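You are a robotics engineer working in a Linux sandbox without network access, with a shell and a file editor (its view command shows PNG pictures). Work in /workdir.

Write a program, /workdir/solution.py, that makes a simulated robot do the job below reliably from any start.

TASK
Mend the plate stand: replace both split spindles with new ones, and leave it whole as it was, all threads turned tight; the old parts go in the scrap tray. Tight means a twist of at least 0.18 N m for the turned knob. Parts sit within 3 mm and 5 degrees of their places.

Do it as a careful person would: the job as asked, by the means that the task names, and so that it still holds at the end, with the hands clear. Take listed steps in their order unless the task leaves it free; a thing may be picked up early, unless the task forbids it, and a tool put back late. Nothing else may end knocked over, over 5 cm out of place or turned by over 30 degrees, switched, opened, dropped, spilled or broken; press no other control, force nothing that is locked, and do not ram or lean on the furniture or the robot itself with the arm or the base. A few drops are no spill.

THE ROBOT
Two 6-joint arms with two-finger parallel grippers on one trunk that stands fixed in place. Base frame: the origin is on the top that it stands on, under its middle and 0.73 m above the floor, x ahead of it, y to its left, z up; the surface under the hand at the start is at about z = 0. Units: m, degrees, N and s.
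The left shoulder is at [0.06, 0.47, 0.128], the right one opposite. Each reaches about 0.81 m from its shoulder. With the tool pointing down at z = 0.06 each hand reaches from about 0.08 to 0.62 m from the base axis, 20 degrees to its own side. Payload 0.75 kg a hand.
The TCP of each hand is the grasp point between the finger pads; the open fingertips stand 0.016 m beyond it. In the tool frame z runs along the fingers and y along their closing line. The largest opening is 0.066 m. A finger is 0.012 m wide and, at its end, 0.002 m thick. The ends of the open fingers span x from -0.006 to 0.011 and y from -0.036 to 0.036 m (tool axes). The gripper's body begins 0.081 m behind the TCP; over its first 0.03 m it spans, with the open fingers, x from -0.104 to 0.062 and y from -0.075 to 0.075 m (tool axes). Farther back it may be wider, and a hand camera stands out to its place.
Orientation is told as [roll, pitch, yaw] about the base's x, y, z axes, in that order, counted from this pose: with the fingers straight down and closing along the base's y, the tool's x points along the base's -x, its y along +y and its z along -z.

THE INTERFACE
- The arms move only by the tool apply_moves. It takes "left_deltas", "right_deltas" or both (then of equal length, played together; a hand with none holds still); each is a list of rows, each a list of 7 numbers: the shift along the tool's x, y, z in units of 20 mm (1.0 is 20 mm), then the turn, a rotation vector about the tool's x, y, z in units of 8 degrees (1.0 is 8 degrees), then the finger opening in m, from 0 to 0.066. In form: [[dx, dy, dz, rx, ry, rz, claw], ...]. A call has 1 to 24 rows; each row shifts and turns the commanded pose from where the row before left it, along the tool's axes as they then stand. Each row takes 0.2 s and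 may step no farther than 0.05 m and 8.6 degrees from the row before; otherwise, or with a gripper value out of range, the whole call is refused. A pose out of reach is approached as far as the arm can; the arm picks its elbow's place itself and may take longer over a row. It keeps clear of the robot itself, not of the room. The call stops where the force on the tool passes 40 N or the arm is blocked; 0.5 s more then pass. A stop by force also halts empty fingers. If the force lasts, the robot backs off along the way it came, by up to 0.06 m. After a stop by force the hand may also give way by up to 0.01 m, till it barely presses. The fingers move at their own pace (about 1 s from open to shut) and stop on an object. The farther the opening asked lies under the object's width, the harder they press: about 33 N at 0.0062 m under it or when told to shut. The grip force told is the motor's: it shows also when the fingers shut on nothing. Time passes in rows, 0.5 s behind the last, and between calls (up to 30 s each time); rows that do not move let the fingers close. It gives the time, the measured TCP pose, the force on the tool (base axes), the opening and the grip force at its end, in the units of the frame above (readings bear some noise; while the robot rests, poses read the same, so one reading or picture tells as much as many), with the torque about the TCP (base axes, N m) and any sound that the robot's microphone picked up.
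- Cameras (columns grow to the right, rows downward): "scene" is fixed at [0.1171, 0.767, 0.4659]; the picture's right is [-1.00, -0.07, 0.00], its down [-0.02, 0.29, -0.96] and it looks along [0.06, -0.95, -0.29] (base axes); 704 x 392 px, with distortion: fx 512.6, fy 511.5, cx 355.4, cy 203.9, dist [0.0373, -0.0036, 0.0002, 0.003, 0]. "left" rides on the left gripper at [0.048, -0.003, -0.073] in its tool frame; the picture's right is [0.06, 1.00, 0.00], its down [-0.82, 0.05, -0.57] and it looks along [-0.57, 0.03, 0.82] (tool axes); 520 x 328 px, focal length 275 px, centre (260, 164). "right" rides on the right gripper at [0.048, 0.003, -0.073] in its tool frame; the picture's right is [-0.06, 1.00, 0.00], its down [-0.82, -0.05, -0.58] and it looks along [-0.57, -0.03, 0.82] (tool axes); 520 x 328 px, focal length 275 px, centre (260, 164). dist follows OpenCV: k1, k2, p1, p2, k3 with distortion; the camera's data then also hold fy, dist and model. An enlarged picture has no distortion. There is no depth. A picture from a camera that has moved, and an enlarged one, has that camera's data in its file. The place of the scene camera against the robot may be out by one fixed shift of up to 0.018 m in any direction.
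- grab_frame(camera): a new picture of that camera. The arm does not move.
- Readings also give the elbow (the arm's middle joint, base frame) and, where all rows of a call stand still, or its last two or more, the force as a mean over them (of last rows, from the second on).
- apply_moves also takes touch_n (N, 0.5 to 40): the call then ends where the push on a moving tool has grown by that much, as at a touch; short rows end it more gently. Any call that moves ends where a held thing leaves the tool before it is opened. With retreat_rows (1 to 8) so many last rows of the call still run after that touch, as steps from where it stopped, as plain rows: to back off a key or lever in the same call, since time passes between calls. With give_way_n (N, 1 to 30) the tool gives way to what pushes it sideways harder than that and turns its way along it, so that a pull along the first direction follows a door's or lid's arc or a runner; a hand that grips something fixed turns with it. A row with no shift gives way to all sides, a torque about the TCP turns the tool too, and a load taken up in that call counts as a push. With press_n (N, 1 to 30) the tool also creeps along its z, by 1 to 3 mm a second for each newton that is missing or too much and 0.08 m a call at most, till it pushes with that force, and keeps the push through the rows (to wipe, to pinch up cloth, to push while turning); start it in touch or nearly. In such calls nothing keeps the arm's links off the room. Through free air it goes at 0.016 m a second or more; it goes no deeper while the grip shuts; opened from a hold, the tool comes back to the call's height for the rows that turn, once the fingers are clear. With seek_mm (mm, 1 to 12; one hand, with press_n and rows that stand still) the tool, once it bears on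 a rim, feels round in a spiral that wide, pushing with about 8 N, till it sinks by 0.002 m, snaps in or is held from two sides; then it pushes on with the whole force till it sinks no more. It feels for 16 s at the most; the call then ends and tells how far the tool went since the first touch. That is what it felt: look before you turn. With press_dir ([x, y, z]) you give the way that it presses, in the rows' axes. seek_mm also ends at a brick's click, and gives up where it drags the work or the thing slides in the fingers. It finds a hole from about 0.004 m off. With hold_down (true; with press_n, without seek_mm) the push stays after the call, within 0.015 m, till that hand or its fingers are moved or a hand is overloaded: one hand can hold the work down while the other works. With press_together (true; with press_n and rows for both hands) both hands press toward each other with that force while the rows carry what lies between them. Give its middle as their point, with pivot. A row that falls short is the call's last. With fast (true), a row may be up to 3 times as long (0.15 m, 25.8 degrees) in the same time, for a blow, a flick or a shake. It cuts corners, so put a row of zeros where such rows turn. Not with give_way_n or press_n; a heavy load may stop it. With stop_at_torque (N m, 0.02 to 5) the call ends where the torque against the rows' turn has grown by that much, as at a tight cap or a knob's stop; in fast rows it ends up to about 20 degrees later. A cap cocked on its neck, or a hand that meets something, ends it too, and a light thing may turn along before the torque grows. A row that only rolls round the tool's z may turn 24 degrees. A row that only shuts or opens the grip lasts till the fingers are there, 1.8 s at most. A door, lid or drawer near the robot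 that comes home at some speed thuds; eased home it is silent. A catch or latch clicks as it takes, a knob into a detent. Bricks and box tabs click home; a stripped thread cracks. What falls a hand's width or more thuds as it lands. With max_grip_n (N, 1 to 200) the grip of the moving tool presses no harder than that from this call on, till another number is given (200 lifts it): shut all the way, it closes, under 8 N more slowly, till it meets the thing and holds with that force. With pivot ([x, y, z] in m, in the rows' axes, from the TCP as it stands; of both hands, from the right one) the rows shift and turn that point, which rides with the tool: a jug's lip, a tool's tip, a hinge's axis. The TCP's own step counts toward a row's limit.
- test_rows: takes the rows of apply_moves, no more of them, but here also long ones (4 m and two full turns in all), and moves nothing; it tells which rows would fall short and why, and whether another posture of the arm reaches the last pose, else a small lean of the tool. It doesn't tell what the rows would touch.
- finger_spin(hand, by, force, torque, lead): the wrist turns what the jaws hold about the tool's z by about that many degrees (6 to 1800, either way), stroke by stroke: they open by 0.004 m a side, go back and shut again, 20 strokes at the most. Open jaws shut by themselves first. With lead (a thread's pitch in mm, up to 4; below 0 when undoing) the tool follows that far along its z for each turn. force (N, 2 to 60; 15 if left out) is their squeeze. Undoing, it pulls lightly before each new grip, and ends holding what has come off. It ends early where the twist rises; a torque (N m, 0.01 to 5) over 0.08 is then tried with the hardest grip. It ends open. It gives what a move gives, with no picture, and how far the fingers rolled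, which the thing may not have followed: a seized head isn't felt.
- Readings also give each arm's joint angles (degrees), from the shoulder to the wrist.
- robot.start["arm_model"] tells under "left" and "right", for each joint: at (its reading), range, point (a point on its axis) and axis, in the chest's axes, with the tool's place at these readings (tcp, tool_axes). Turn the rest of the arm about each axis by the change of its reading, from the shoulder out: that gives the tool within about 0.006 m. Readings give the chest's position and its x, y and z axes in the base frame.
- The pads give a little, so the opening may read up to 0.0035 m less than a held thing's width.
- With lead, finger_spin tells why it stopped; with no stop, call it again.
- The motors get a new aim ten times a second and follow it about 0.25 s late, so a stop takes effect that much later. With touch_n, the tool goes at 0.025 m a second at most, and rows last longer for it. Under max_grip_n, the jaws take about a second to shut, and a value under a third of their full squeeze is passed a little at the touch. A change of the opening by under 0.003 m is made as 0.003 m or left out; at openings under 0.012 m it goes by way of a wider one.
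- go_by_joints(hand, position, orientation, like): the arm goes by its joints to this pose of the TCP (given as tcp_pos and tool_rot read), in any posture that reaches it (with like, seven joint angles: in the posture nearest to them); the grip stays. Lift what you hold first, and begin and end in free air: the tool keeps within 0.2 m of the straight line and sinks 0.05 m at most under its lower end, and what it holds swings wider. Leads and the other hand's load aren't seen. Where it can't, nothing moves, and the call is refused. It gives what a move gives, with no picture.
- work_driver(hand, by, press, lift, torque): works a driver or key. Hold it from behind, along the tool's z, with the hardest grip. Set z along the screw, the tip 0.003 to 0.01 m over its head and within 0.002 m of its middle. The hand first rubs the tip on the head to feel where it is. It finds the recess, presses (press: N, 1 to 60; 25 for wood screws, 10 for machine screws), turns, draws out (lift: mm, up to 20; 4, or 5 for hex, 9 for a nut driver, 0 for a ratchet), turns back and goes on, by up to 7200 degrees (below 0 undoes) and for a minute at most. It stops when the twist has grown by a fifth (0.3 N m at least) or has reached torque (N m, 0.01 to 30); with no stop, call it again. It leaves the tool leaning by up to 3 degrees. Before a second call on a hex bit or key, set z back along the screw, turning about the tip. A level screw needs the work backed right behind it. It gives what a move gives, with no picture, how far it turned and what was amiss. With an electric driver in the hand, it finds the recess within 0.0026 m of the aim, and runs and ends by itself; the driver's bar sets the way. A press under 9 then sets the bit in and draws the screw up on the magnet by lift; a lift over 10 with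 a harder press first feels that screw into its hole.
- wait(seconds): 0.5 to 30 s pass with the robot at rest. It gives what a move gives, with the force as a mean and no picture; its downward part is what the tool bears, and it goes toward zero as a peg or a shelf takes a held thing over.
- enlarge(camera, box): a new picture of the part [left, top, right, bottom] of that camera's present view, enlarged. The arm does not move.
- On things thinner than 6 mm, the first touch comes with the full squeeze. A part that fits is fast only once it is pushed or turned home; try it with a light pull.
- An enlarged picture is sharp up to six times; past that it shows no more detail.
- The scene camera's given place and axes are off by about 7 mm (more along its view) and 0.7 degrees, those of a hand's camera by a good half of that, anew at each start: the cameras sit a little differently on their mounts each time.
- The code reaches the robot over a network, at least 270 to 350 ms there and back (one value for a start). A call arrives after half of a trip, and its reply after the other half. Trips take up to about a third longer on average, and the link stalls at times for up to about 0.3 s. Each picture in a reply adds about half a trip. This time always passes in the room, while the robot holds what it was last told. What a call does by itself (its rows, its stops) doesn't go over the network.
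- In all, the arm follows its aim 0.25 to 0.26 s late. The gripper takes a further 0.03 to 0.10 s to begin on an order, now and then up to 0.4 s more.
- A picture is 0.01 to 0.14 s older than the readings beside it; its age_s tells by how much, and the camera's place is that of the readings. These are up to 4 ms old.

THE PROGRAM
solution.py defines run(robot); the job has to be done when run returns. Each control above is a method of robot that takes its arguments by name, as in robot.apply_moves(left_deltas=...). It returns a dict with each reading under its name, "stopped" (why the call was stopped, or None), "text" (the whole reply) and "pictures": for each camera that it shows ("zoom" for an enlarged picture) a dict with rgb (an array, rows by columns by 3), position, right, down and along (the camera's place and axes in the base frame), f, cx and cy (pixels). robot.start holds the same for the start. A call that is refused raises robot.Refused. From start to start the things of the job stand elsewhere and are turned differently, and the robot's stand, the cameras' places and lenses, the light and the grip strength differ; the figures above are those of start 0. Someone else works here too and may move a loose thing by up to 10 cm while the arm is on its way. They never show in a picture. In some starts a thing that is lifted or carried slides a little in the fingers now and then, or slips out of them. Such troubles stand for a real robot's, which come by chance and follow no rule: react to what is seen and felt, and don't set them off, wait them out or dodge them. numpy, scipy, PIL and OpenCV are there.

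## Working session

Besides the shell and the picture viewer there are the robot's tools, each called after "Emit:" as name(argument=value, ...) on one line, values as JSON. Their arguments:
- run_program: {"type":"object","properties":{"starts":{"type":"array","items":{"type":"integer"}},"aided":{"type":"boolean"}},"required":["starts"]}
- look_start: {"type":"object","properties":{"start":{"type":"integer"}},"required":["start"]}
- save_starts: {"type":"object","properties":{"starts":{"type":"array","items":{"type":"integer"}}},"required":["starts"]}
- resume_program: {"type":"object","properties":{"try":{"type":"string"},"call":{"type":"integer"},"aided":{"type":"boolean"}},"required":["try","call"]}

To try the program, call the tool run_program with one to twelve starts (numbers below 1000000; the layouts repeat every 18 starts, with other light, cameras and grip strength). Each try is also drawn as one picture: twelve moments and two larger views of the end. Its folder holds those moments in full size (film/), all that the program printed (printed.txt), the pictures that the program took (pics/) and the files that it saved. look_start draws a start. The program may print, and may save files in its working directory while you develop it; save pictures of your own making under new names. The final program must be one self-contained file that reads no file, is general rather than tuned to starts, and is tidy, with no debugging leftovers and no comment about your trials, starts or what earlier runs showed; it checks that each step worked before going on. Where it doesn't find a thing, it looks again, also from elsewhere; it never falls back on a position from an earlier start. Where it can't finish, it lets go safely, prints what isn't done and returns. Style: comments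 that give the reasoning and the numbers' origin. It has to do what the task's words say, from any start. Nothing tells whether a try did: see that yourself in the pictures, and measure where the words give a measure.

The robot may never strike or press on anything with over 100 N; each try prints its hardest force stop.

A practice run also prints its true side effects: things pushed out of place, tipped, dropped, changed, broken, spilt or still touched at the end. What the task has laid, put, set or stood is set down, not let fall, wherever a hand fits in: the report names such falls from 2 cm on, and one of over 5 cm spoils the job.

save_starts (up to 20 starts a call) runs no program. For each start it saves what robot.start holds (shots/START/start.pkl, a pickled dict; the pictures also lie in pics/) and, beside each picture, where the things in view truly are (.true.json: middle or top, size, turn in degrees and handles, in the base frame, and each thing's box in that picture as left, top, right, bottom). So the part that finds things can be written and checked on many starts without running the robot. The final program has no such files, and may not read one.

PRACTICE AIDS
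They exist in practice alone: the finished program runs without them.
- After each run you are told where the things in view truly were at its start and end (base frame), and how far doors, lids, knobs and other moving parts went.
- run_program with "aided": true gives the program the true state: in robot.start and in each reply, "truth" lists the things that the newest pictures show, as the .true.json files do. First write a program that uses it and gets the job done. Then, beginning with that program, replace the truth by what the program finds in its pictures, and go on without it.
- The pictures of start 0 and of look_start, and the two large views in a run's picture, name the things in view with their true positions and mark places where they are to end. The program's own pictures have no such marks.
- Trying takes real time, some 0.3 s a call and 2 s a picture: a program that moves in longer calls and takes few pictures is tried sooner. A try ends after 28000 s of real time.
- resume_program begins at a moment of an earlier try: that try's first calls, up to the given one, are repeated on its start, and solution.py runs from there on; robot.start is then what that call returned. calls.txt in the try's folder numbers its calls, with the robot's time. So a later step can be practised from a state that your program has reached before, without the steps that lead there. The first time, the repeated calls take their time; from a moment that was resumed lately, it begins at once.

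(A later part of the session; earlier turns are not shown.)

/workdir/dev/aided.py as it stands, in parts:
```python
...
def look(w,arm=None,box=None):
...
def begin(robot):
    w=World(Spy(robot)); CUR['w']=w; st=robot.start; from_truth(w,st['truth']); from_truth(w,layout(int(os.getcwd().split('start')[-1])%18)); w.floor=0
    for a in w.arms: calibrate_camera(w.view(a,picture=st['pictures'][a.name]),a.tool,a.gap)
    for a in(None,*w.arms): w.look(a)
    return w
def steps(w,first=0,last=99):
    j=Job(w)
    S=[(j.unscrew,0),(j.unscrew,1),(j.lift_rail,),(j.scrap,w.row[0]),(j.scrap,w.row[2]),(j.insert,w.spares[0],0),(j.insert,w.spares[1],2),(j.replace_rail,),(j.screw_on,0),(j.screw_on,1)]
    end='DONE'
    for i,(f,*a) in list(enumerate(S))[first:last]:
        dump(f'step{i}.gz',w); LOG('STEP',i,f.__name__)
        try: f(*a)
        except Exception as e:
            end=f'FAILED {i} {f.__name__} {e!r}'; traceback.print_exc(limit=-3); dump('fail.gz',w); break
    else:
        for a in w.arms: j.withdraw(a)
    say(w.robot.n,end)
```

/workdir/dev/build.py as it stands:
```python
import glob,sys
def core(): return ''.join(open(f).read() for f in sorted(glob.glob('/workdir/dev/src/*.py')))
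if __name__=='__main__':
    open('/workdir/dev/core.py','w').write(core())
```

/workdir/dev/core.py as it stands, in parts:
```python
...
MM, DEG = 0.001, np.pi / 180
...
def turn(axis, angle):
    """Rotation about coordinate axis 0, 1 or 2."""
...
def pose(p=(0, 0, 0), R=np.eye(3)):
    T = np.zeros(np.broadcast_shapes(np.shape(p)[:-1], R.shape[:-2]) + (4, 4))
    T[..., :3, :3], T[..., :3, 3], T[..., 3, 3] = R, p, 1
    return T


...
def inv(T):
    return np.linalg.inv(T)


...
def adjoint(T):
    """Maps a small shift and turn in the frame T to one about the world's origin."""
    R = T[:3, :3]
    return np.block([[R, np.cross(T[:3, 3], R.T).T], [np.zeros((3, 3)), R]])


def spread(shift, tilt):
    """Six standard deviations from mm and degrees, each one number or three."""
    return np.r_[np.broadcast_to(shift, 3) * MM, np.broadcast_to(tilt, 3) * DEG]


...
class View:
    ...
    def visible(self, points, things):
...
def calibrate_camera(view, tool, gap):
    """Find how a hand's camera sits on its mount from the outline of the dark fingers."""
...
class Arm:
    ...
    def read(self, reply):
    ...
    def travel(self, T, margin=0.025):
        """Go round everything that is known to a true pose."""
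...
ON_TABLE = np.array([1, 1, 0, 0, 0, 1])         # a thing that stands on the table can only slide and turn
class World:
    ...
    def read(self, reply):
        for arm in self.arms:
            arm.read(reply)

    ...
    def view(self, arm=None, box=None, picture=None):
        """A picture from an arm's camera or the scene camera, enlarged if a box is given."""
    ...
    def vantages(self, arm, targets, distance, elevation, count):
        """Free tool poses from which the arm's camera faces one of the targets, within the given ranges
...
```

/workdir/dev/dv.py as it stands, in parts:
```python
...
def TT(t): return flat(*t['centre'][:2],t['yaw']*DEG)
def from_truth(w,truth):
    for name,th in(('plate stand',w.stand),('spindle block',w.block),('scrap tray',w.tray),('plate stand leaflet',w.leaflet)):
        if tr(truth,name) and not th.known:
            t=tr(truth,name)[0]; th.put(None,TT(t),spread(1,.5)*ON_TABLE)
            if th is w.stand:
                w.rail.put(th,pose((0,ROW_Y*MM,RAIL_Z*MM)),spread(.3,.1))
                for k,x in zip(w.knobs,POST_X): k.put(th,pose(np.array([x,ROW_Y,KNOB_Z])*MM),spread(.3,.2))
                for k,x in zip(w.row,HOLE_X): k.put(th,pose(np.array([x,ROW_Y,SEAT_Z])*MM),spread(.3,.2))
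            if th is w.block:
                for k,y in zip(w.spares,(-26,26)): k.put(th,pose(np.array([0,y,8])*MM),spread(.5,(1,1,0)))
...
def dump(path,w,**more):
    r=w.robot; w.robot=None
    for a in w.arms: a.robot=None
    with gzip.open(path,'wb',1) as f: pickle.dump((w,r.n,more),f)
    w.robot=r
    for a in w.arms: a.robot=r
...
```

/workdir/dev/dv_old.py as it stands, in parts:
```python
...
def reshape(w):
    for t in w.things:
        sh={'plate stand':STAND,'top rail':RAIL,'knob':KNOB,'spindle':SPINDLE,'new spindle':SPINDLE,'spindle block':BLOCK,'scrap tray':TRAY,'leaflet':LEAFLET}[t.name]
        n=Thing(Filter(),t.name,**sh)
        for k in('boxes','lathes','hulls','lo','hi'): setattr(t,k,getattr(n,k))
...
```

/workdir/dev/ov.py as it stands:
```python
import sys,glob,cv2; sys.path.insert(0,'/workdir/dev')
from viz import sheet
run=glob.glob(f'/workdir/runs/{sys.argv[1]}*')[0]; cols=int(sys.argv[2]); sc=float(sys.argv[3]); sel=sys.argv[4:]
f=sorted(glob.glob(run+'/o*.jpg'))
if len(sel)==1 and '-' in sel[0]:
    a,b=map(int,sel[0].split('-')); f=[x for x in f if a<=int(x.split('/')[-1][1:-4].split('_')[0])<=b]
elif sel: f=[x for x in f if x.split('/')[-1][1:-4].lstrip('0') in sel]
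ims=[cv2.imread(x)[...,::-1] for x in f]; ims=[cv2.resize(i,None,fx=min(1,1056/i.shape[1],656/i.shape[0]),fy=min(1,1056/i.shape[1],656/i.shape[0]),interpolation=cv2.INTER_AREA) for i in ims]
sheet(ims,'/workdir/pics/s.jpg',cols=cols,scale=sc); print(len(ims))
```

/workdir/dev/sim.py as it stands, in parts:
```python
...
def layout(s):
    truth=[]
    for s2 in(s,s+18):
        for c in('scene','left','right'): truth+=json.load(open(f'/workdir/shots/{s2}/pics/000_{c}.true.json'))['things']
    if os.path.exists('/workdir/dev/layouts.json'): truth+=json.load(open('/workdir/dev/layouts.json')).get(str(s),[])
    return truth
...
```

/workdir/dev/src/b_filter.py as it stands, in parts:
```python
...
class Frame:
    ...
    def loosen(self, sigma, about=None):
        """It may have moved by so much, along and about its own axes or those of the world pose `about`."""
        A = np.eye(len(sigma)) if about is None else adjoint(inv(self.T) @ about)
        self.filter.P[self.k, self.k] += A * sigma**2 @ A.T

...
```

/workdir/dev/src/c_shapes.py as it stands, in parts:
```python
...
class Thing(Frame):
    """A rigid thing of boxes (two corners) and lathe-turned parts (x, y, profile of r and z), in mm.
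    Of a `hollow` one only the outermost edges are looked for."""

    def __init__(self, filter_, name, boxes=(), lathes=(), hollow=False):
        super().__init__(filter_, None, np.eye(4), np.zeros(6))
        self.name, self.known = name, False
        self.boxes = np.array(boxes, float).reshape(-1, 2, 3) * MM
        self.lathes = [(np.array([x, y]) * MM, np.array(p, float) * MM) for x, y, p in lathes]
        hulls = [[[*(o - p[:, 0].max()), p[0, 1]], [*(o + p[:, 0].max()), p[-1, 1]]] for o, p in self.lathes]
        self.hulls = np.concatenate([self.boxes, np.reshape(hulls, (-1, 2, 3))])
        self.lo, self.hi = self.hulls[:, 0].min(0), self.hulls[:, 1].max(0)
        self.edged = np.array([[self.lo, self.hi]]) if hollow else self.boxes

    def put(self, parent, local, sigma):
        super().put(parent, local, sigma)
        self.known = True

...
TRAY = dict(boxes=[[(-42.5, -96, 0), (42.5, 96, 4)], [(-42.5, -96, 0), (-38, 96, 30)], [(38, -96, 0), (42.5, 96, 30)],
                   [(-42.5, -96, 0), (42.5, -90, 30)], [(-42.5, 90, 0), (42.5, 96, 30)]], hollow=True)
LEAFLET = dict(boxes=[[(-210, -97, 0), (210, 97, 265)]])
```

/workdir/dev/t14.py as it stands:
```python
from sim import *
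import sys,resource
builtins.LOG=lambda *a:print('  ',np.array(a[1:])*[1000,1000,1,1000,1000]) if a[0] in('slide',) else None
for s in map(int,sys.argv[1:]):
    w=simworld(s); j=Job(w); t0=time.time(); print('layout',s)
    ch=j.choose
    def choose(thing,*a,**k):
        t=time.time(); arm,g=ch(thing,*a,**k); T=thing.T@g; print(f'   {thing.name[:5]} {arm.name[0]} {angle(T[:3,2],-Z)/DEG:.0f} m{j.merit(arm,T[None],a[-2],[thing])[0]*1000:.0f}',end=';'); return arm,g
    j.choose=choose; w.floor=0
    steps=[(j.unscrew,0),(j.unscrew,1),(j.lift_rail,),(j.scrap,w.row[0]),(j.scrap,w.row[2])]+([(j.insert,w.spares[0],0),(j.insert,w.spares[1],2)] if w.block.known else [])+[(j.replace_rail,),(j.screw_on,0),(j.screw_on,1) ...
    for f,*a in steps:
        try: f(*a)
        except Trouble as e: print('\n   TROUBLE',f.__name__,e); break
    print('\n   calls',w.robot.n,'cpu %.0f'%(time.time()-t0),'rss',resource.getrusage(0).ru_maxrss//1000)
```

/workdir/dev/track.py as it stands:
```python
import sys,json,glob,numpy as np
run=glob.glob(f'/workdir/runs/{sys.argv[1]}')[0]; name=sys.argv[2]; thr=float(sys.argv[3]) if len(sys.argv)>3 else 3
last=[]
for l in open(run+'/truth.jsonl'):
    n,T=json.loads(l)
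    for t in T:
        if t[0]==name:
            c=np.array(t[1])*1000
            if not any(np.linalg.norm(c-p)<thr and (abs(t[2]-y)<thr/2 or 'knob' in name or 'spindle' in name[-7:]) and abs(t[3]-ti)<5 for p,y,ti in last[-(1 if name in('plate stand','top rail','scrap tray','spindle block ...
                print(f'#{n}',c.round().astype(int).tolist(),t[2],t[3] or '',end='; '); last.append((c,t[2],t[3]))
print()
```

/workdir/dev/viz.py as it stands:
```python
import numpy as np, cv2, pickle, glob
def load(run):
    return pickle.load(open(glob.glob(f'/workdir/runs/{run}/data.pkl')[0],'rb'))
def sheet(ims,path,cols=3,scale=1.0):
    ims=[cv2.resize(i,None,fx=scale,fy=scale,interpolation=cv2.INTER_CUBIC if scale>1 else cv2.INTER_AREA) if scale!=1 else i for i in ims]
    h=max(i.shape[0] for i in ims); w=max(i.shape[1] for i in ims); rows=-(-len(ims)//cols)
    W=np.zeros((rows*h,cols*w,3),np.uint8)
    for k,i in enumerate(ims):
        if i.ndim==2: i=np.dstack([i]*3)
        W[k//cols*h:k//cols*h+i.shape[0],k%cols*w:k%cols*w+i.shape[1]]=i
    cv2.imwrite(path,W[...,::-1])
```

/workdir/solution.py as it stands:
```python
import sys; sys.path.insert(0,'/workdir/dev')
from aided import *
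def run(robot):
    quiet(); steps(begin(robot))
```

```bash
cd /workdir/dev; python3 - <<'E'
p='src/c_shapes.py'; s=open(p).read()
s=s.replace('''    Of a `hollow` one only the outermost edges are looked for."""

    def __init__(self, filter_, name, boxes=(), lathes=(), hollow=False):''','''    If `edged` boxes are given, only their edges are looked for. It lies on the table in one of its `rests`."""

    def __init__(self, filter_, name, boxes=(), lathes=(), edged=None, rests=(np.eye(4),)):''')
s=s.replace("self.name, self.known = name, False","self.name, self.rests, self.known = name, rests, False")
s=s.replace("self.edged = np.array([[self.lo, self.hi]]) if hollow else self.boxes","self.edged = self.boxes if edged is None else np.array(edged) * MM")
s=s.replace("hollow=True)","edged=[[(-42.5, -96, 0), (42.5, 96, 30)]])")
s=s.replace("LEAFLET = dict(boxes=[[(-210, -97, 0), (210, 97, 265)]])","""# The leaflet is a board that leans back by 30 degrees; the box behind its face covers its prop and foot.
LEAFLET = dict(boxes=[[(-210, 0, 0), (210, 170, 302)]], edged=[[(-210, 0, 0), (210, 1, 302)]],
               rests=[pose(4 * MM * Z, turn(0, -30 * DEG))])""")
open(p,'w').write(s)
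p='src/b_filter.py'; s=open(p).read()
s=s.replace('''along and about its own axes or those of the world pose `about`."""
        A = np.eye(len(sigma)) if about is None else adjoint(inv(self.T) @ about)''','''along and about the table's axes or those of the world pose `about`."""
        A = adjoint(inv(self.T) @ (pose(self.p) if about is None else about))''')
open(p,'w').write(s)
p='dv.py'; s=open(p).read()
s=s.replace("th.put(None,TT(t),spread(1,.5)*ON_TABLE)","th.put(None,TT(t)@(pose((0,-.097,0))@th.rests[0] if th is w.leaflet else np.eye(4)),spread(1,.5)*ON_TABLE)")
open(p,'w').write(s)
E
python3 build.py; (python3 t14.py 0 1 2 3 4 5 6 7 8 > /tmp/a.txt 2>&1 &  python3 t14.py 9 10 11 12 13 14 15 16 17 > /tmp/b.txt 2>&1; wait); cat /tmp/a.txt /tmp/b.txt | grep -v '^$'
```

```text
layout 0
   top r r 0 m13;   spind r 45 m10;   spind r 50 m12;   new s l 15 m14;   new s r 40 m14;   top r r 0 m11;   knob l 0 m13;   knob r 0 m13;
   calls 362 cpu 17 rss 112
layout 1
   [ 38.87  11.97 -17.02  81.73  81.73]
   top r r 0 m14;   spind r 25 m13;   spind r 55 m11;   new s l 5 m14;   new s l 20 m14;   top r r 0 m11;   knob l 0 m13;   knob r 0 m13;
   calls 375 cpu 13 rss 117
layout 2
   top r r 0 m14;   spind r 55 m11;   spind r 55 m14;   new s l 50 m13;   new s l 30 m14;   top r r 0 m11;   knob l 0 m13;   knob r 0 m13;
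   calls 358 cpu 12 rss 119
layout 3
   [ 31.28  12.21 -12.    79.23  71.73]
   top r l 30 m10;   spind r 55 m14;   spind r 55 m14;   new s l 10 m14;   new s r 50 m14;   top r l 30 m12;   knob l 0 m13;   knob r 0 m13;
   calls 369 cpu 14 rss 123
layout 4
   top r r 0 m13;   spind r 20 m14;   spind r 50 m13;   new s l 10 m14;   new s l 25 m14;   top r r 0 m11;   knob l 0 m13;   knob r 0 m13;
   calls 357 cpu 17 rss 123
layout 5
   top r l 30 m14;   spind l 65 m14;   spind l 75 m14;   new s l 30 m14;   new s l 40 m14;   top r l 30 m7;   knob l 0 m13;   knob l 0 m8;
   calls 358 cpu 14 rss 126
layout 6
   top r r 0 m14;   spind r 25 m13;   spind r 30 m13;   new s l 5 m14;   new s l 25 m14;   top r r 0 m11;   knob l 0 m13;   knob r 0 m13;
   calls 354 cpu 14 rss 126
layout 7
   top r r 0 m14;   spind r 20 m14;   spind r 35 m12;   new s l 20 m13;   new s l 20 m14;   top r r 0 m11;   knob l 0 m13;   knob r 0 m13;
   calls 355 cpu 14 rss 128
layout 8
   top r r 0 m14;   spind r 25 m13;   spind r 35 m14;   new s l 15 m14;   new s r 35 m14;   top r r 0 m11;   knob l 0 m13;   knob r 0 m13;
   calls 364 cpu 17 rss 129
layout 9
   top r l 30 m11;   spind r 60 m13;   spind r 60 m14;   new s l 20 m14;   new s l 30 m14;   top r l 30 m12;   knob l 0 m13;   knob r 0 m13;
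   calls 358 cpu 13 rss 112
layout 10
   top r r 0 m13;   spind r 55 m12;   spind r 50 m14;   new s l 5 m14;   new s l 20 m14;   top r r 0 m11;   knob l 0 m13;   knob r 0 m13;
   calls 363 cpu 14 rss 117
layout 11
   top r r 0 m12;   spind r 25 m12;   spind r 60 m13;   new s l 10 m14;   new s l 20 m14;   top r r 0 m11;   knob l 0 m13;   knob r 0 m13;
   calls 362 cpu 14 rss 118
layout 12
   [ 5.71 -5.99 -5.05 25.07 25.07]
   top r r 10 m11;   spind r 55 m11;   spind r 50 m14;   new s l 10 m14;   new s r 55 m14;   top r l 30 m12;   knob l 0 m13;   knob r 0 m13;
   calls 366 cpu 16 rss 121
layout 13
   top r r 0 m14;   spind r 55 m11;   spind r 35 m14;   new s l 0 m14;   new s l 20 m14;   top r r 0 m11;   knob l 0 m13;   knob r 0 m13;
   calls 357 cpu 15 rss 121
layout 14
   [23.1  -1.07  5.46 50.21 49.08]
   top r l 15 m12;   spind r 40 m14;   spind r 40 m14;   new s l 15 m14;   new s l 20 m14;   top r l 15 m11;   knob l 0 m13;   knob r 0 m13;
   calls 369 cpu 14 rss 125
layout 15
   [10.72  3.63  4.67 35.24 27.74]
   top r r 0 m14;   spind r 55 m12;   spind r 50 m14;   new s l 0 m14;   new s l 15 m14;   top r r 0 m5;   knob l 0 m13;   knob r 0 m13;
   calls 367 cpu 18 rss 129
layout 16
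   [ 0.09  2.84 -5.73 29.44 24.26]
   top r r 30 m11;   spind r 45 m14;   spind r 35 m14;   new s l 15 m14;   new s r 50 m14;   top r r 30 m11;   knob l 0 m13;   knob r 0 m13;
   calls 369 cpu 16 rss 129
layout 17
   [17.33  0.21 -7.51 36.22 34.91]
   top r l 30 m10;   spind r 55 m13;   spind r 55 m14;   new s l 30 m14;   new s l 25 m14;   top r l 30 m12;   knob l 0 m13;   knob r 0 m13;
   calls 372 cpu 13 rss 130
```

```bash
cd /workdir; cat runs/038_start3/solution.py; cd dev; python3 - <<'E'
p='aided.py'; s=open(p).read()
s=s.replace("""st=robot.start; from_truth(w,st['truth']); from_truth(w,layout(int(os.getcwd().split('start')[-1])%18)); w.floor=0
    for a in w.arms: calibrate_camera(w.view(a,picture=st['pictures'][a.name]),a.tool,a.gap)
    for a in(None,*w.arms): w.look(a)
""","""st=robot.start; truth=list(st['truth'])
    for a in w.arms: calibrate_camera(w.view(a,picture=st['pictures'][a.name]),a.tool,a.gap)
    for k,a in enumerate((None,*w.arms)): dump(f's{k}.gz',w,view=w.view(a,picture=st['pictures'][a.name if a else 'scene']),arm=k-1 if a else None)
    grid=np.mgrid[0:53:4,-40:41:4,3:4].reshape(3,-1).T*.01; want=np.ones(len(grid))
    for k in range(4):
        arm=w.arms[k%2]
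        opts=[(T,v.visible(grid,[])) for T,v in w.vantages(arm,grid,(.45,.65),(55,90),150)]
        T,seen=max(opts,key=lambda o:o[1]@want); want[seen]*=.3
        arm.travel(T); dump(f's{k+3}.gz',w,view=w.view(arm),arm=k%2); truth=list(w.robot.truth)+truth
    from_truth(w,truth); from_truth(w,layout(int(os.getcwd().split('start')[-1])%18)); w.floor=0
    json.dump(truth,open('truth.json','w'))
    for a in(None,*w.arms): w.look(a)
""")
s=s.replace("dump('fail.gz',w); break","dump('fail.gz',w); [w.look(a) for a in(None,*w.arms)]; break")
open(p,'w').write(s)
E
```

```text
import sys; sys.path.insert(0,'/workdir/dev')
from dv import *
def run(robot):
    w=World(Spy(robot)); CUR['w']=w; st=robot.start; j=Job(w); truth=list(st['truth'])
    views=[w.view(None,picture=st['pictures']['scene'])]; dump('s0.gz',w,view=views[0],arm=None)
    for i,a in enumerate(w.arms):
        v=w.view(a,picture=st['pictures'][a.name]); c=calibrate_camera(v,a.tool,a.gap); v=w.view(a,picture=st['pictures'][a.name]); dump(f's{i+1}.gz',w,view=v,arm=i)
    grid=np.array([(x,y,z) for x in np.arange(0,.56,.04) for y in np.arange(-.4,.41,.04) for z in(0,.1)]); want=np.ones(len(grid))
    for n in range(6):
        a=w.arms[n%2]; j.withdraw(w.other(a)); best=None
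        for T,v in w.vantages(a,grid,(.45,.65),(55,90),150):
            seen=v.visible(grid,[])&(np.linalg.norm(grid-v.T[:3,3],axis=1)<.75); sc=want@seen
            if best is None or sc>best[0]: best=sc,T,seen
        sc,T,seen=best; want[seen]*=.25; a.travel(T); v=w.view(a); dump(f's{n+3}.gz',w,view=v,arm=n%2); truth+=w.robot.truth
        print(round(sc),round(want.sum()),v.T[:3,3],a.q/DEG)
    json.dump(truth,open('truth.json','w'))
```

Emit:
run_program(starts=[100,101,102,103,104,105,106,107,109,110,111,113], aided=true)

```text
start 100: the program ran to its end; ended at 1165 s after 636 calls; force stops 0; side effects: none; picture: runs/040_start100/film.png
truly, at the start (base frame, m): plate stand middle [0.295, -0.036, 0.094], turned -127.0 degrees; top rail middle [0.259, -0.009, 0.166], turned -127.0 degrees; spindle middle [0.18, 0.198, 0.082], turned -93.0 degrees; spindle middle [0.273, 0.01, 0.096], turned -127.0 degrees; spindle middle [0.232, 0.195, 0.082], turned 7.0 degrees; spindle middle [0.216, -0.065, 0.096], turned -127.0 degrees; turned knob middle [0.331, 0.085, 0.193], turned -127.0 degrees; turned knob middle [0.187, -0.103, 0.193], turned -127.0 degrees; split spindle middle [0.302, 0.047, 0.096], turned -127.0 degrees; split spindle middle [0.245, -0.028, 0.096], turned -127.0 degrees; scrap tray top [0.26, -0.255, 0.004], turned -90.0 degrees; spindle block middle [0.206, 0.196, 0.011], turned -93.0 degrees; scrap tray middle [0.26, -0.255, 0.015], turned -90.0 degrees; plate stand leaflet middle [0.599, -0.12, 0.133], turned -93.0 degrees
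truly, at the end (base frame, m): plate stand middle [0.293, -0.022, 0.094], turned -124.0 degrees; top rail middle [0.256, 0.003, 0.166], turned -123.0 degrees; spindle middle [0.294, 0.062, 0.096], turned 86.0 degrees; spindle middle [0.268, 0.023, 0.096], turned -124.0 degrees; spindle middle [0.242, -0.016, 0.096], turned -5.0 degrees; spindle middle [0.216, -0.056, 0.096], turned -124.0 degrees; turned knob middle [0.32, 0.101, 0.193], turned -129.0 degrees; turned knob middle [0.19, -0.095, 0.193], turned -22.0 degrees; split spindle middle [0.263, -0.232, 0.011], turned 94.0 degrees; split spindle middle [0.258, -0.279, 0.011], turned -99.0 degrees; scrap tray top [0.26, -0.255, 0.004], turned -90.0 degrees; scrap tray middle [0.26, -0.255, 0.015], turned -90.0 degrees; spindle block middle [0.205, 0.196, 0.011], turned -94.0 degrees
636 DONE

start 101: the program ran to its end; ended at 1279 s after 675 calls; force stops 0; side effects: none; picture: runs/040_start101/film.png
truly, at the start (base frame, m): plate stand middle [0.337, -0.037, 0.094], turned -118.0 degrees; top rail middle [0.297, -0.017, 0.166], turned -118.0 degrees; spindle middle [0.254, 0.205, 0.082], turned -82.0 degrees; spindle middle [0.308, 0.004, 0.096], turned -118.0 degrees; spindle middle [0.306, 0.213, 0.082], turned 18.0 degrees; spindle middle [0.264, -0.079, 0.096], turned -118.0 degrees; turned knob middle [0.351, 0.088, 0.193], turned -118.0 degrees; turned knob middle [0.242, -0.121, 0.193], turned -118.0 degrees; split spindle middle [0.329, 0.046, 0.096], turned -118.0 degrees; split spindle middle [0.286, -0.037, 0.096], turned -118.0 degrees; scrap tray top [0.26, -0.255, 0.004], turned -90.0 degrees; spindle block middle [0.28, 0.209, 0.011], turned -82.0 degrees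; scrap tray middle [0.26, -0.255, 0.015], turned -90.0 degrees; plate stand leaflet middle [0.605, -0.136, 0.133], turned -89.0 degrees
truly, at the end (base frame, m): plate stand middle [0.335, -0.031, 0.094], turned -117.0 degrees; top rail middle [0.296, -0.01, 0.166], turned -117.0 degrees; spindle middle [0.326, 0.052, 0.096], turned 71.0 degrees; spindle middle [0.305, 0.01, 0.096], turned -117.0 degrees; spindle middle [0.284, -0.031, 0.096], turned 0.0 degrees; spindle middle [0.263, -0.073, 0.096], turned -117.0 degrees; turned knob middle [0.348, 0.095, 0.193], turned 42.0 degrees; turned knob middle [0.242, -0.116, 0.193], turned 111.0 degrees; split spindle middle [0.26, -0.27, 0.011], turned -89.0 degrees; split spindle middle [0.26, -0.223, 0.011], turned -90.0 degrees; scrap tray top [0.26, -0.255, 0.004], turned -90.0 degrees; scrap tray middle [0.26, -0.255, 0.015], turned -90.0 degrees; spindle block middle [0.28, 0.208, 0.011], turned -81.0 degrees
675 DONE

start 102: the program ran to its end; ended at 715 s after 385 calls; force stops 0; side effects: none; picture: runs/040_start102/film.png
truly, at the start (base frame, m): plate stand middle [0.209, -0.023, 0.094], turned -84.0 degrees; top rail middle [0.164, -0.028, 0.166], turned -84.0 degrees; spindle middle [0.247, 0.166, 0.082], turned -91.0 degrees; spindle middle [0.161, -0.005, 0.096], turned -84.0 degrees; spindle middle [0.299, 0.165, 0.082], turned 9.0 degrees; spindle middle [0.172, -0.098, 0.096], turned -84.0 degrees; turned knob middle [0.151, 0.089, 0.193], turned -84.0 degrees; turned knob middle [0.177, -0.145, 0.193], turned -84.0 degrees; split spindle middle [0.156, 0.042, 0.096], turned -84.0 degrees; split spindle middle [0.166, -0.051, 0.096], turned -84.0 degrees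; scrap tray top [0.26, -0.255, 0.004], turned -90.0 degrees; spindle block middle [0.273, 0.166, 0.011], turned -91.0 degrees; scrap tray middle [0.26, -0.255, 0.015], turned -90.0 degrees; plate stand leaflet middle [0.54, -0.088, 0.133], turned -111.0 degrees
truly, at the end (base frame, m): plate stand middle [0.219, -0.033, 0.094], turned -89.0 degrees; top rail middle [0.328, 0.266, 0.01], turned 140.0 degrees; spindle middle [0.172, 0.037, 0.096], turned 61.0 degrees; spindle middle [0.173, -0.011, 0.096], turned -89.0 degrees; spindle middle [0.174, -0.057, 0.096], turned 163.0 degrees; spindle middle [0.175, -0.105, 0.096], turned -89.0 degrees; turned knob middle [0.136, 0.224, 0.017], turned 46.0 degrees; turned knob middle [0.242, -0.375, 0.017], turned 6.0 degrees; split spindle middle [0.263, -0.222, 0.011], turned 90.0 degrees; split spindle middle [0.264, -0.272, 0.011], turned -91.0 degrees; scrap tray top [0.26, -0.255, 0.004], turned -90.0 degrees; spindle block middle [0.274, 0.165, 0.011], turned -91.0 degrees; scrap tray middle [0.26, -0.255, 0.015], turned -90.0 degrees; plate stand leaflet middle [0.54, -0.088, 0.133], turned -111.0 degrees
385 FAILED 7 replace_rail Slipped('the top rail slipped out of the left hand')

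start 103: the program ran to its end; ended at 1120 s after 600 calls; force stops 0; side effects: none; picture: runs/040_start103/film.png
truly, at the start (base frame, m): plate stand middle [0.24, -0.037, 0.094], turned -99.0 degrees; top rail middle [0.196, -0.031, 0.166], turned -99.0 degrees; spindle middle [0.212, 0.169, 0.082], turned -62.0 degrees; spindle middle [0.2, -0.007, 0.096], turned -99.0 degrees; spindle middle [0.258, 0.193, 0.082], turned 38.0 degrees; spindle middle [0.185, -0.1, 0.096], turned -99.0 degrees; turned knob middle [0.214, 0.086, 0.193], turned -99.0 degrees; turned knob middle [0.178, -0.147, 0.193], turned -99.0 degrees; split spindle middle [0.207, 0.039, 0.096], turned -99.0 degrees; split spindle middle [0.192, -0.054, 0.096], turned -99.0 degrees; scrap tray top [0.26, -0.255, 0.004], turned -90.0 degrees; spindle block middle [0.235, 0.181, 0.011], turned -62.0 degrees; plate stand leaflet middle [0.51, -0.054, 0.133], turned -77.0 degrees; scrap tray middle [0.26, -0.255, 0.015], turned -90.0 degrees
truly, at the end (base frame, m): plate stand middle [0.234, -0.038, 0.094], turned -98.0 degrees; top rail middle [0.19, -0.032, 0.166], turned -98.0 degrees; spindle middle [0.199, 0.038, 0.096], turned -135.0 degrees; spindle middle [0.193, -0.009, 0.096], turned -98.0 degrees; spindle middle [0.186, -0.056, 0.096], turned 5.0 degrees; spindle middle [0.18, -0.102, 0.096], turned -98.0 degrees; turned knob middle [0.206, 0.085, 0.193], turned 76.0 degrees; turned knob middle [0.174, -0.149, 0.193], turned -26.0 degrees; split spindle middle [0.26, -0.233, 0.011], turned 98.0 degrees; split spindle middle [0.257, -0.285, 0.011], turned -93.0 degrees; scrap tray top [0.26, -0.255, 0.004], turned -90.0 degrees; scrap tray middle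 [0.26, -0.255, 0.015], turned -90.0 degrees; spindle block middle [0.235, 0.181, 0.011], turned -64.0 degrees
600 DONE

start 104: the program ran to its end; ended at 692 s after 392 calls; force stops 0; side effects: plates spindle0 is still touched; picture: runs/040_start104/film.png
truly, at the start (base frame, m): plate stand middle [0.246, -0.075, 0.094], turned -139.0 degrees; top rail middle [0.217, -0.041, 0.166], turned -139.0 degrees; spindle middle [0.313, 0.133, 0.082], turned -97.0 degrees; spindle middle [0.234, -0.025, 0.096], turned -139.0 degrees; spindle middle [0.365, 0.127, 0.082], turned 3.0 degrees; spindle middle [0.163, -0.087, 0.096], turned -139.0 degrees; turned knob middle [0.306, 0.036, 0.193], turned -139.0 degrees; turned knob middle [0.127, -0.118, 0.193], turned -139.0 degrees; split spindle middle [0.27, 0.005, 0.096], turned -139.0 degrees; split spindle middle [0.199, -0.056, 0.096], turned -139.0 degrees; scrap tray top [0.31, -0.305, 0.004], turned -90.0 degrees; spindle block middle [0.339, 0.13, 0.011], turned -97.0 degrees; scrap tray middle [0.31, -0.305, 0.015], turned -90.0 degrees; plate stand leaflet middle [0.633, 0.001, 0.133], turned -81.0 degrees
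truly, at the end (base frame, m): plate stand middle [0.258, -0.078, 0.094], turned -127.0 degrees; top rail middle [0.134, 0.205, 0.01], turned -159.0 degrees; spindle middle [0.263, 0.008, 0.118], turned 29.0 degrees; spindle middle [0.236, -0.032, 0.096], turned -127.0 degrees; spindle middle [0.364, 0.128, 0.082], turned 3.0 degrees; spindle middle [0.18, -0.107, 0.096], turned -127.0 degrees; turned knob middle [0.182, 0.096, 0.017], turned 58.0 degrees; turned knob middle [0.13, -0.306, 0.017], turned -11.0 degrees; split spindle middle [0.302, -0.337, 0.011], turned 90.0 degrees; spindle block middle [0.339, 0.131, 0.011], turned -97.0 degrees; scrap tray middle [0.31, -0.305, 0.015], turned -90.0 degrees; plate stand leaflet middle [0.633, 0.001, 0.133], turned -81.0 degrees
392 FAILED 5 insert Trouble('the new spindle does not go into its place')

start 105: the program ran to its end; ended at 1278 s after 660 calls; force stops 0; side effects: none; picture: runs/040_start105/film.png
truly, at the start (base frame, m): plate stand middle [0.242, -0.032, 0.094], turned -120.0 degrees; top rail middle [0.203, -0.009, 0.166], turned -120.0 degrees; spindle middle [0.215, 0.011, 0.096], turned -120.0 degrees; spindle middle [0.309, 0.205, 0.082], turned 15.0 degrees; spindle middle [0.168, -0.07, 0.096], turned -120.0 degrees; turned knob middle [0.263, 0.092, 0.193], turned -120.0 degrees; turned knob middle [0.144, -0.111, 0.193], turned -120.0 degrees; split spindle middle [0.239, 0.051, 0.096], turned -120.0 degrees; split spindle middle [0.192, -0.03, 0.096], turned -120.0 degrees; scrap tray top [0.26, -0.255, 0.004], turned -90.0 degrees; spindle block middle [0.283, 0.203, 0.011], turned -85.0 degrees; scrap tray middle [0.26, -0.255, 0.015], turned -90.0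 degrees; plate stand leaflet middle [0.53, -0.078, 0.133], turned -99.0 degrees
truly, at the end (base frame, m): plate stand middle [0.257, -0.026, 0.094], turned -112.0 degrees; top rail middle [0.215, -0.009, 0.166], turned -112.0 degrees; spindle middle [0.242, 0.056, 0.096], turned 83.0 degrees; spindle middle [0.224, 0.012, 0.096], turned -112.0 degrees; spindle middle [0.207, -0.032, 0.096], turned 159.0 degrees; spindle middle [0.189, -0.075, 0.096], turned -112.0 degrees; turned knob middle [0.26, 0.1, 0.193], turned -91.0 degrees; turned knob middle [0.171, -0.119, 0.193], turned 48.0 degrees; split spindle middle [0.261, -0.239, 0.011], turned -89.0 degrees; split spindle middle [0.262, -0.268, 0.011], turned -89.0 degrees; scrap tray top [0.26, -0.255, 0.004], turned -90.0 degrees; scrap tray middle [0.26, -0.255, 0.015], turned -90.0 degrees; spindle block middle [0.282, 0.203, 0.011], turned -85.0 degrees
660 DONE

start 106: the program ran to its end; ended at 1276 s after 658 calls; force stops 0; side effects: none; picture: runs/040_start106/film.png
truly, at the start (base frame, m): plate stand middle [0.203, -0.075, 0.094], turned -93.0 degrees; top rail middle [0.158, -0.072, 0.166], turned -93.0 degrees; spindle middle [0.316, 0.129, 0.082], turned -101.0 degrees; spindle middle [0.159, -0.049, 0.096], turned -93.0 degrees; spindle middle [0.367, 0.119, 0.082], turned -1.0 degrees; spindle middle [0.154, -0.143, 0.096], turned -93.0 degrees; turned knob middle [0.165, 0.046, 0.193], turned -93.0 degrees; turned knob middle [0.151, -0.19, 0.193], turned -93.0 degrees; split spindle middle [0.162, -0.002, 0.096], turned -93.0 degrees; split spindle middle [0.156, -0.096, 0.096], turned -93.0 degrees; scrap tray top [0.388, -0.143, 0.004], turned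 28.0 degrees; spindle block middle [0.342, 0.124, 0.011], turned -101.0 degrees; scrap tray middle [0.388, -0.143, 0.015], turned 28.0 degrees; plate stand leaflet middle [0.615, -0.174, 0.133], turned -90.0 degrees
truly, at the end (base frame, m): plate stand middle [0.206, -0.08, 0.094], turned -98.0 degrees; top rail middle [0.162, -0.073, 0.166], turned -98.0 degrees; spindle middle [0.173, -0.004, 0.096], turned -91.0 degrees; spindle middle [0.165, -0.05, 0.096], turned -98.0 degrees; spindle middle [0.158, -0.096, 0.096], turned 127.0 degrees; spindle middle [0.151, -0.143, 0.096], turned -98.0 degrees; turned knob middle [0.179, 0.044, 0.193], turned 28.0 degrees; turned knob middle [0.145, -0.19, 0.193], turned 74.0 degrees; split spindle middle [0.408, -0.124, 0.011], turned 34.0 degrees; split spindle middle [0.359, -0.157, 0.011], turned -152.0 degrees; scrap tray top [0.388, -0.143, 0.004], turned 28.0 degrees; spindle block middle [0.342, 0.126, 0.011], turned -101.0 degrees; scrap tray middle [0.388, -0.143, 0.015], turned 28.0 degrees
658 DONE

start 107: the program ran to its end; ended at 1161 s after 614 calls; force stops 0; side effects: none; picture: runs/040_start107/film.png
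truly, at the start (base frame, m): plate stand middle [0.209, -0.077, 0.094], turned -82.0 degrees; top rail middle [0.165, -0.083, 0.166], turned -82.0 degrees; spindle middle [0.071, 0.157, 0.082], turned -113.0 degrees; spindle middle [0.161, -0.06, 0.096], turned -82.0 degrees; spindle middle [0.119, 0.137, 0.082], turned -13.0 degrees; spindle middle [0.175, -0.153, 0.096], turned -82.0 degrees; turned knob middle [0.148, 0.034, 0.193], turned -82.0 degrees; turned knob middle [0.181, -0.2, 0.193], turned -82.0 degrees; split spindle middle [0.155, -0.013, 0.096], turned -82.0 degrees; split spindle middle [0.168, -0.106, 0.096], turned -82.0 degrees; scrap tray top [0.16, -0.305, 0.004], turned -90.0 degrees; plate stand leaflet middle [0.463, -0.072, 0.133], turned -99.0 degrees; scrap tray middle [0.16, -0.305, 0.015], turned -90.0 degrees
truly, at the end (base frame, m): plate stand middle [0.22, -0.082, 0.094], turned -93.0 degrees; top rail middle [0.175, -0.08, 0.166], turned -93.0 degrees; spindle middle [0.179, -0.009, 0.096], turned -26.0 degrees; spindle middle [0.176, -0.056, 0.096], turned -93.0 degrees; spindle middle [0.173, -0.103, 0.096], turned 7.0 degrees; spindle middle [0.171, -0.15, 0.096], turned -93.0 degrees; turned knob middle [0.182, 0.038, 0.193], turned 26.0 degrees; turned knob middle [0.168, -0.197, 0.193], turned 173.0 degrees; split spindle middle [0.159, -0.286, 0.011], turned 92.0 degrees; split spindle middle [0.156, -0.317, 0.011], turned 89.0 degrees; scrap tray top [0.16, -0.305, 0.004], turned -90.0 degrees; scrap tray middle [0.16, -0.305, 0.015], turned -90.0 degrees; spindle block middle [0.097, 0.146, 0.011], turned -114.0 degrees; plate stand leaflet middle [0.463, -0.072, 0.133], turned -99.0 degrees
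614 DONE

start 109: the program ran to its end; ended at 1194 s after 652 calls; force stops 0; side effects: none; picture: runs/040_start109/film.png
truly, at the start (base frame, m): plate stand middle [0.205, -0.039, 0.094], turned -61.0 degrees; top rail middle [0.165, -0.06, 0.166], turned -61.0 degrees; spindle middle [0.231, 0.182, 0.082], turned -87.0 degrees; spindle middle [0.154, -0.04, 0.096], turned -61.0 degrees; spindle middle [0.283, 0.185, 0.082], turned 13.0 degrees; spindle middle [0.2, -0.122, 0.096], turned -61.0 degrees; turned knob middle [0.108, 0.043, 0.193], turned -61.0 degrees; turned knob middle [0.223, -0.164, 0.193], turned -61.0 degrees; split spindle middle [0.131, 0.001, 0.096], turned -61.0 degrees; split spindle middle [0.177, -0.081, 0.096], turned -61.0 degrees; scrap tray top [0.16, -0.255, 0.004], turned -90.0 degrees; spindle block middle [0.257, 0.184, 0.011], turned -87.0 degrees; plate stand leaflet middle [0.501, -0.002, 0.133], turned -98.0 degrees; scrap tray middle [0.16, -0.255, 0.015], turned -90.0 degrees
truly, at the end (base frame, m): plate stand middle [0.231, -0.027, 0.094], turned -80.0 degrees; top rail middle [0.187, -0.035, 0.166], turned -80.0 degrees; turned knob middle [0.166, 0.081, 0.193], turned 110.0 degrees; turned knob middle [0.207, -0.151, 0.193], turned -159.0 degrees; split spindle middle [0.156, -0.269, 0.011], turned 90.0 degrees; split spindle middle [0.157, -0.238, 0.011], turned 92.0 degrees; scrap tray top [0.16, -0.255, 0.004], turned -90.0 degrees; scrap tray middle [0.16, -0.255, 0.015], turned -90.0 degrees; spindle block middle [0.256, 0.185, 0.011], turned -86.0 degrees
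652 DONE

start 110: the program ran to its end; ended at 1130 s after 614 calls; force stops 0; side effects: none; picture: runs/040_start110/film.png
truly, at the start (base frame, m): plate stand middle [0.256, -0.042, 0.094], turned -100.0 degrees; top rail middle [0.212, -0.034, 0.166], turned -100.0 degrees; spindle middle [0.001, 0.142, 0.082], turned -81.0 degrees; spindle middle [0.216, -0.011, 0.096], turned -100.0 degrees; spindle middle [0.052, 0.149, 0.082], turned 19.0 degrees; spindle middle [0.2, -0.104, 0.096], turned -100.0 degrees; turned knob middle [0.232, 0.082, 0.193], turned -100.0 degrees; turned knob middle [0.192, -0.15, 0.193], turned -100.0 degrees; split spindle middle [0.224, 0.035, 0.096], turned -100.0 degrees; split spindle middle [0.208, -0.057, 0.096], turned -100.0 degrees; scrap tray top [0.16, -0.255, 0.004], turned -90.0 degrees; plate stand leaflet middle [0.485, -0.08, 0.133], turned -88.0 degrees; scrap tray middle [0.16, -0.255, 0.015], turned -90.0 degrees; spindle block middle [0.027, 0.145, 0.011], turned -81.0 degrees
truly, at the end (base frame, m): plate stand middle [0.258, -0.035, 0.094], turned -98.0 degrees; top rail middle [0.214, -0.03, 0.166], turned -98.0 degrees; spindle middle [0.224, 0.041, 0.096], turned -91.0 degrees; spindle middle [0.217, -0.006, 0.096], turned -98.0 degrees; spindle middle [0.211, -0.053, 0.096], turned 107.0 degrees; spindle middle [0.204, -0.099, 0.096], turned -98.0 degrees; turned knob middle [0.23, 0.088, 0.193], turned -57.0 degrees; turned knob middle [0.197, -0.146, 0.193], turned 89.0 degrees; split spindle middle [0.154, -0.224, 0.01], turned 93.0 degrees; split spindle middle [0.156, -0.271, 0.011], turned 95.0 degrees; scrap tray top [0.16, -0.255, 0.004], turned -90.0 degrees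; scrap tray middle [0.16, -0.255, 0.015], turned -90.0 degrees; spindle block middle [0.027, 0.145, 0.011], turned -80.0 degrees
614 DONE

start 111: the program ran to its end; ended at 840 s after 471 calls; force stops 0; side effects: none; picture: runs/040_start111/film.png
truly, at the start (base frame, m): plate stand middle [0.179, -0.099, 0.094], turned -86.0 degrees; top rail middle [0.134, -0.102, 0.166], turned -86.0 degrees; spindle middle [0.229, 0.129, 0.082], turned -77.0 degrees; spindle middle [0.133, -0.079, 0.096], turned -86.0 degrees; spindle middle [0.279, 0.14, 0.082], turned 23.0 degrees; spindle middle [0.139, -0.173, 0.096], turned -86.0 degrees; turned knob middle [0.126, 0.015, 0.193], turned -86.0 degrees; turned knob middle [0.143, -0.22, 0.193], turned -86.0 degrees; split spindle middle [0.129, -0.032, 0.096], turned -86.0 degrees; split spindle middle [0.136, -0.126, 0.096], turned -86.0 degrees; plate stand leaflet middle [0.478, -0.162, 0.133], turned -75.0 degrees; scrap tray middle [0.21, -0.305, 0.015], turned -90.0 degrees
truly, at the end (base frame, m): plate stand middle [0.203, -0.079, 0.094], turned -97.0 degrees; top rail middle [0.345, 0.269, 0.01], turned 161.0 degrees; spindle middle [0.167, -0.004, 0.096], turned 46.0 degrees; spindle middle [0.162, -0.051, 0.096], turned -97.0 degrees; spindle middle [0.155, -0.098, 0.096], turned 99.0 degrees; spindle middle [0.15, -0.144, 0.096], turned -97.0 degrees; turned knob middle [0.146, 0.227, 0.017], turned 52.0 degrees; turned knob middle [0.358, -0.359, 0.017], turned -50.0 degrees; split spindle middle [0.205, -0.325, 0.011], turned 91.0 degrees; split spindle middle [0.204, -0.284, 0.011], turned 91.0 degrees; scrap tray top [0.21, -0.305, 0.004], turned -90.0 degrees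; scrap tray middle [0.21, -0.305, 0.015], turned -90.0 degrees; spindle block middle [0.254, 0.136, 0.011], turned -77.0 degrees; plate stand leaflet middle [0.478, -0.162, 0.133], turned -75.0 degrees
471 FAILED 7 replace_rail Trouble('no hand can take the top rail where it has to go')

start 113: the program ran to its end; ended at 1203 s after 646 calls; force stops 0; side effects: none; picture: runs/040_start113/film.png
truly, at the start (base frame, m): plate stand middle [0.266, 0.159, 0.094], turned 113.0 degrees; top rail middle [0.308, 0.177, 0.166], turned 113.0 degrees; spindle middle [0.151, -0.084, 0.082], turned 66.0 degrees; spindle middle [0.317, 0.155, 0.096], turned 113.0 degrees; spindle middle [0.103, -0.063, 0.082], turned 166.0 degrees; spindle middle [0.28, 0.241, 0.096], turned 113.0 degrees; turned knob middle [0.355, 0.068, 0.193], turned 113.0 degrees; turned knob middle [0.261, 0.285, 0.193], turned 113.0 degrees; split spindle middle [0.336, 0.112, 0.096], turned 113.0 degrees; split spindle middle [0.298, 0.198, 0.096], turned 113.0 degrees; scrap tray top [0.053, 0.198, 0.004], turned 4.0 degrees; scrap tray middle [0.053, 0.198, 0.015], turned 4.0 degrees
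truly, at the end (base frame, m): plate stand middle [0.269, 0.177, 0.094], turned 118.0 degrees; top rail middle [0.309, 0.199, 0.166], turned 118.0 degrees; spindle middle [0.342, 0.137, 0.096], turned 130.0 degrees; spindle middle [0.32, 0.178, 0.096], turned 118.0 degrees; spindle middle [0.297, 0.219, 0.096], turned -27.0 degrees; spindle middle [0.276, 0.261, 0.096], turned 118.0 degrees; turned knob middle [0.364, 0.094, 0.193], turned -110.0 degrees; turned knob middle [0.253, 0.303, 0.193], turned -113.0 degrees; split spindle middle [0.024, 0.194, 0.011], turned -179.0 degrees; split spindle middle [0.064, 0.2, 0.011], turned -176.0 degrees; scrap tray top [0.053, 0.198, 0.004], turned 4.0 degrees; scrap tray middle [0.053, 0.198, 0.015], turned 4.0 degrees
646 DONE
```

```bash
cd /workdir; grep -h MOVED runs/040*/log.txt; tail -25 runs/040_start102/log.txt; python3 dev/track.py 040_start102 'top rail' 3; echo; grep -A60 'STEP 5' runs/040_start104/log.txt | cut -c1-200
```

```text
#292 down [-0.3   0.44  8.26]
#295 seen [-0.8   0.21  7.8 ]
#299 push [-0.37 -0.06  0.41] False
#301 STEP 6 insert
#338 land 0 [-0.17 -0.04 16.61] [ 1.35 -0.57 12.74]
#339 down [ 1.04 -1.17 11.58]
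#353 land 1 [-1.5   0.08 16.83] [ 0.01  1.69 10.76]
#354 down [0.12 1.29 7.68]
#357 seen [-0.38  0.33  7.45]
#361 push [0.1  0.42 3.44] False
#365 push [ 0.3   0.38 -0.15] False
#367 STEP 7 replace_rail
   #382 712.2 left  [0.2955, 0.2192, 0.1032] F [-0.4, -1.2, -0.2] [0.0, -0.08, 0.08] gap 0.0 26.1 ['stopped in row 4 (left hand): the held thing left the tool; the commanded pose is now the measured one']
Traceback (most recent call last):
  File "/workdir/dev/core.py", line 783, in play
    if not self.send(rows, **options):
           ~~~~~~~~~^^^^^^^^^^^^^^^^^
  File "/workdir/dev/core.py", line 762, in send
    self.world.check_grips()
    ~~~~~~~~~~~~~~~~~~~~~~^^
  File "/workdir/dev/core.py", line 954, in check_grips
    raise Slipped(f"the {thing.name} slipped out of the {arm.name} hand")
core.Slipped: the top rail slipped out of the left hand
#385 pic right sur 3.2 scrap t:53/0.62
385 FAILED 7 replace_rail Slipped('the top rail slipped out of the left hand')
#1 [164, -28, 166] -84.0 ; #32 [174, -32, 166] -89.0 ; #205 [173, -34, 209] -89.0 ; #206 [413, 327, 182] 170.0 49; #207 [339, 285, 53] 139.0 1; #210 [338, 292, 15] 139.0 ; #211 [341, 289, 11] 139.0 ; #381 [342, 287, 39] 140.0 ; #382 [328, 266, 10] 140.0 ; 

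#254 STEP 5 insert
#278 pic right sur 2.4 top rai:32/0.56
#279 pic left sur 2.8 new spi:96/0.62
#286 land 0 [-0.29 -0.3  15.94] [ 1.23 -0.14 13.33]
#287 down [ 0.41 -2.06 13.12]
#291 pic right sur 1.5 top rai:34/0.62
#292 pic left sur 2.0 new spi:96/0.54
#295 land 1 [-0.38 -0.55 16.79] [-0.14 -0.24 13.25]
#296 down [-0.87 -3.34 12.61]
#302 pic right sur 1.9 new spi:49/0.57
#303 pic left sur 2.9 new spi:93/0.54
#308 land 2 [-0.84 -0.58 17.01] [ 0.29 -0.56 12.76]
#309 down [ 0.2  -1.82 12.53]
#313 pic right sur 1.4 new spi:50/0.51
#314 pic left sur 3.1 new spi:89/0.55
#318 land 3 [-0.98 -0.19 17.37] [-1.04  0.41 13.04]
#319 down [-0.71 -1.72 12.88]
#323 pic right sur 2.2 new spi:50/0.48
#324 pic left sur 2.0 new spi:90/0.56
#333 land 4 [-1.34 -0.54 16.25] [-0.62 -0.23 12.52]
#334 down [-1.72 -3.65 11.92]
#343 pic left sur 2.2 new spi:97/0.51
#345 land 5 [-1.14 -1.03 16.61] [-1.   -1.24 11.7 ]
#346 down [-0.93 -2.64 11.63]
#350 pic right sur 1.6 top rai:44/0.66 new spi:46/0.66
#351 pic left sur 2.0 new spi:95/0.51
#355 land 6 [-1.24 -0.75 16.14] [-0.49 -0.82 14.34]
#356 down [-0.92 -1.6  12.19]
#360 pic right sur 1.9 new spi:47/0.61
#361 pic left sur 2.2 new spi:95/0.47
#370 land 7 [-0.54  0.51 16.71] [-1.69 -0.11 13.73]
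#371 down [-2.17 -2.05 11.05]
#373 pic right sur 1.5 new spi:44/0.59
#374 pic left sur 1.6 new spi:86/0.55
#374 seen [-1.    4.36 11.78]
#382 pic left sur 3.2 new spi:81/0.58
#386 land 8 [-1.15 -0.22 16.55] [-2.19 -1.01 13.21]
#387 down [-2.41 -4.26 12.76]
Traceback (most recent call last):
  File "/workdir/dev/aided.py", line 37, in steps
    try: f(*a)
         ~^^^^
  File "/workdir/dev/core.py", line 1428, in insert
    self.fit_on(arm, seat, (BASE_Z - SEAT_Z) * MM, np.zeros((1, 3)))
    ~~~~~~~~~~~^^^^^^^^^^^^^^^^^^^^^^^^^^^^^^^^^^^^^^^^^^^^^^^^^^^^^
  File "/workdir/dev/core.py", line 1246, in fit_on
    raise Trouble(f"the {thing.name} does not go into its place")
core.Trouble: the new spindle does not go into its place
#390 pic scene sur 2.6 scrap t:54/0.62 new spi:42/0.47
#391 pic left sur 1.9 new spi:83/0.43
392 FAILED 5 insert Trouble('the new spindle does not go into its place')
```

```bash
cd /workdir; ls runs/040_start104/o02[5-9]*.jpg runs/040_start104/o030*.jpg | xargs -n1 basename | tr '\n' ' '; python3 dev/ov.py 040_start104 3 0.9 255-303; python3 dev/track.py 040_start104 'spindle' 3
```

```text
o0251.jpg o0260.jpg o0263.jpg o0271.jpg o0278.jpg o0279.jpg o0291.jpg o0292.jpg o0302.jpg o0303.jpg 9
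#1 [313, 133, 82] -97.0 ; #1 [234, -25, 96] -139.0 ; #1 [365, 127, 82] 3.0 ; #1 [163, -87, 96] -139.0 ; #32 [244, -33, 96] -130.0 ; #32 [183, -105, 96] -130.0 ; #127 [241, -31, 96] -128.0 ; #128 [313, 133, 82] -97.0 ; #164 [237, -32, 96] -127.0 ; #164 [365, 127, 82] 3.0 ; #164 [180, -107, 96] -127.0 ; #267 [313, 133, 112] -96.0 ; #268 [263, 8, 140] 18.0 1; #269 [265, 5, 135] 23.0 1; #272 [263, 7, 114] 23.0 ; #272 [236, -33, 96] -127.0 ; #272 [364, 128, 82] 3.0 ; #272 [179, -108, 96] -127.0 ; #275 [264, 8, 111] 23.0 1; #281 [266, 8, 114] 23.0 3; #289 [266, 9, 119] 25.0 4; #295 [266, 11, 110] 25.0 7; #295 [236, -33, 96] -127.0 ; #295 [364, 128, 82] 3.0 ; #295 [179, -108, 96] -127.0 ; #297 [266, 9, 116] 26.0 8; #299 [268, 11, 117] 27.0 8; #316 [264, 9, 111] 27.0 7; #317 [264, 8, 114] 27.0 6; #317 [236, -33, 96] -127.0 ; #317 [364, 128, 82] 3.0 ; #317 [179, -108, 96] -127.0 ; #320 [263, 9, 117] 28.0 8; #322 [264, 7, 119] 28.0 7; #329 [266, 9, 112] 28.0 9; #334 [265, 7, 109] 29.0 10; #334 [236, -33, 96] -127.0 ; #334 [364, 128, 82] 3.0 ; #334 [180, -108, 96] -127.0 ; #335 [265, 7, 116] 29.0 10; #336 [267, 10, 117] 29.0 11; #344 [267, 12, 113] 28.0 14; #345 [267, 12, 108] 29.0 14; #345 [236, -33, 96] -127.0 ; #345 [364, 128, 82] 3.0 ; #345 [180, -107, 96] -127.0 ; #348 [267, 14, 117] 29.0 15; #362 [266, 16, 112] 29.0 15; #363 [266, 12, 112] 29.0 14; #371 [266, 12, 108] 29.0 16; #371 [236, -32, 96] -127.0 ; #371 [364, 128, 82] 3.0 ; #371 [180, -107, 96] -127.0 ; #375 [265, 12, 117] 29.0 16; #386 [264, 9, 109] 30.0 10; #388 [263, 8, 117] 30.0 11; 
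```

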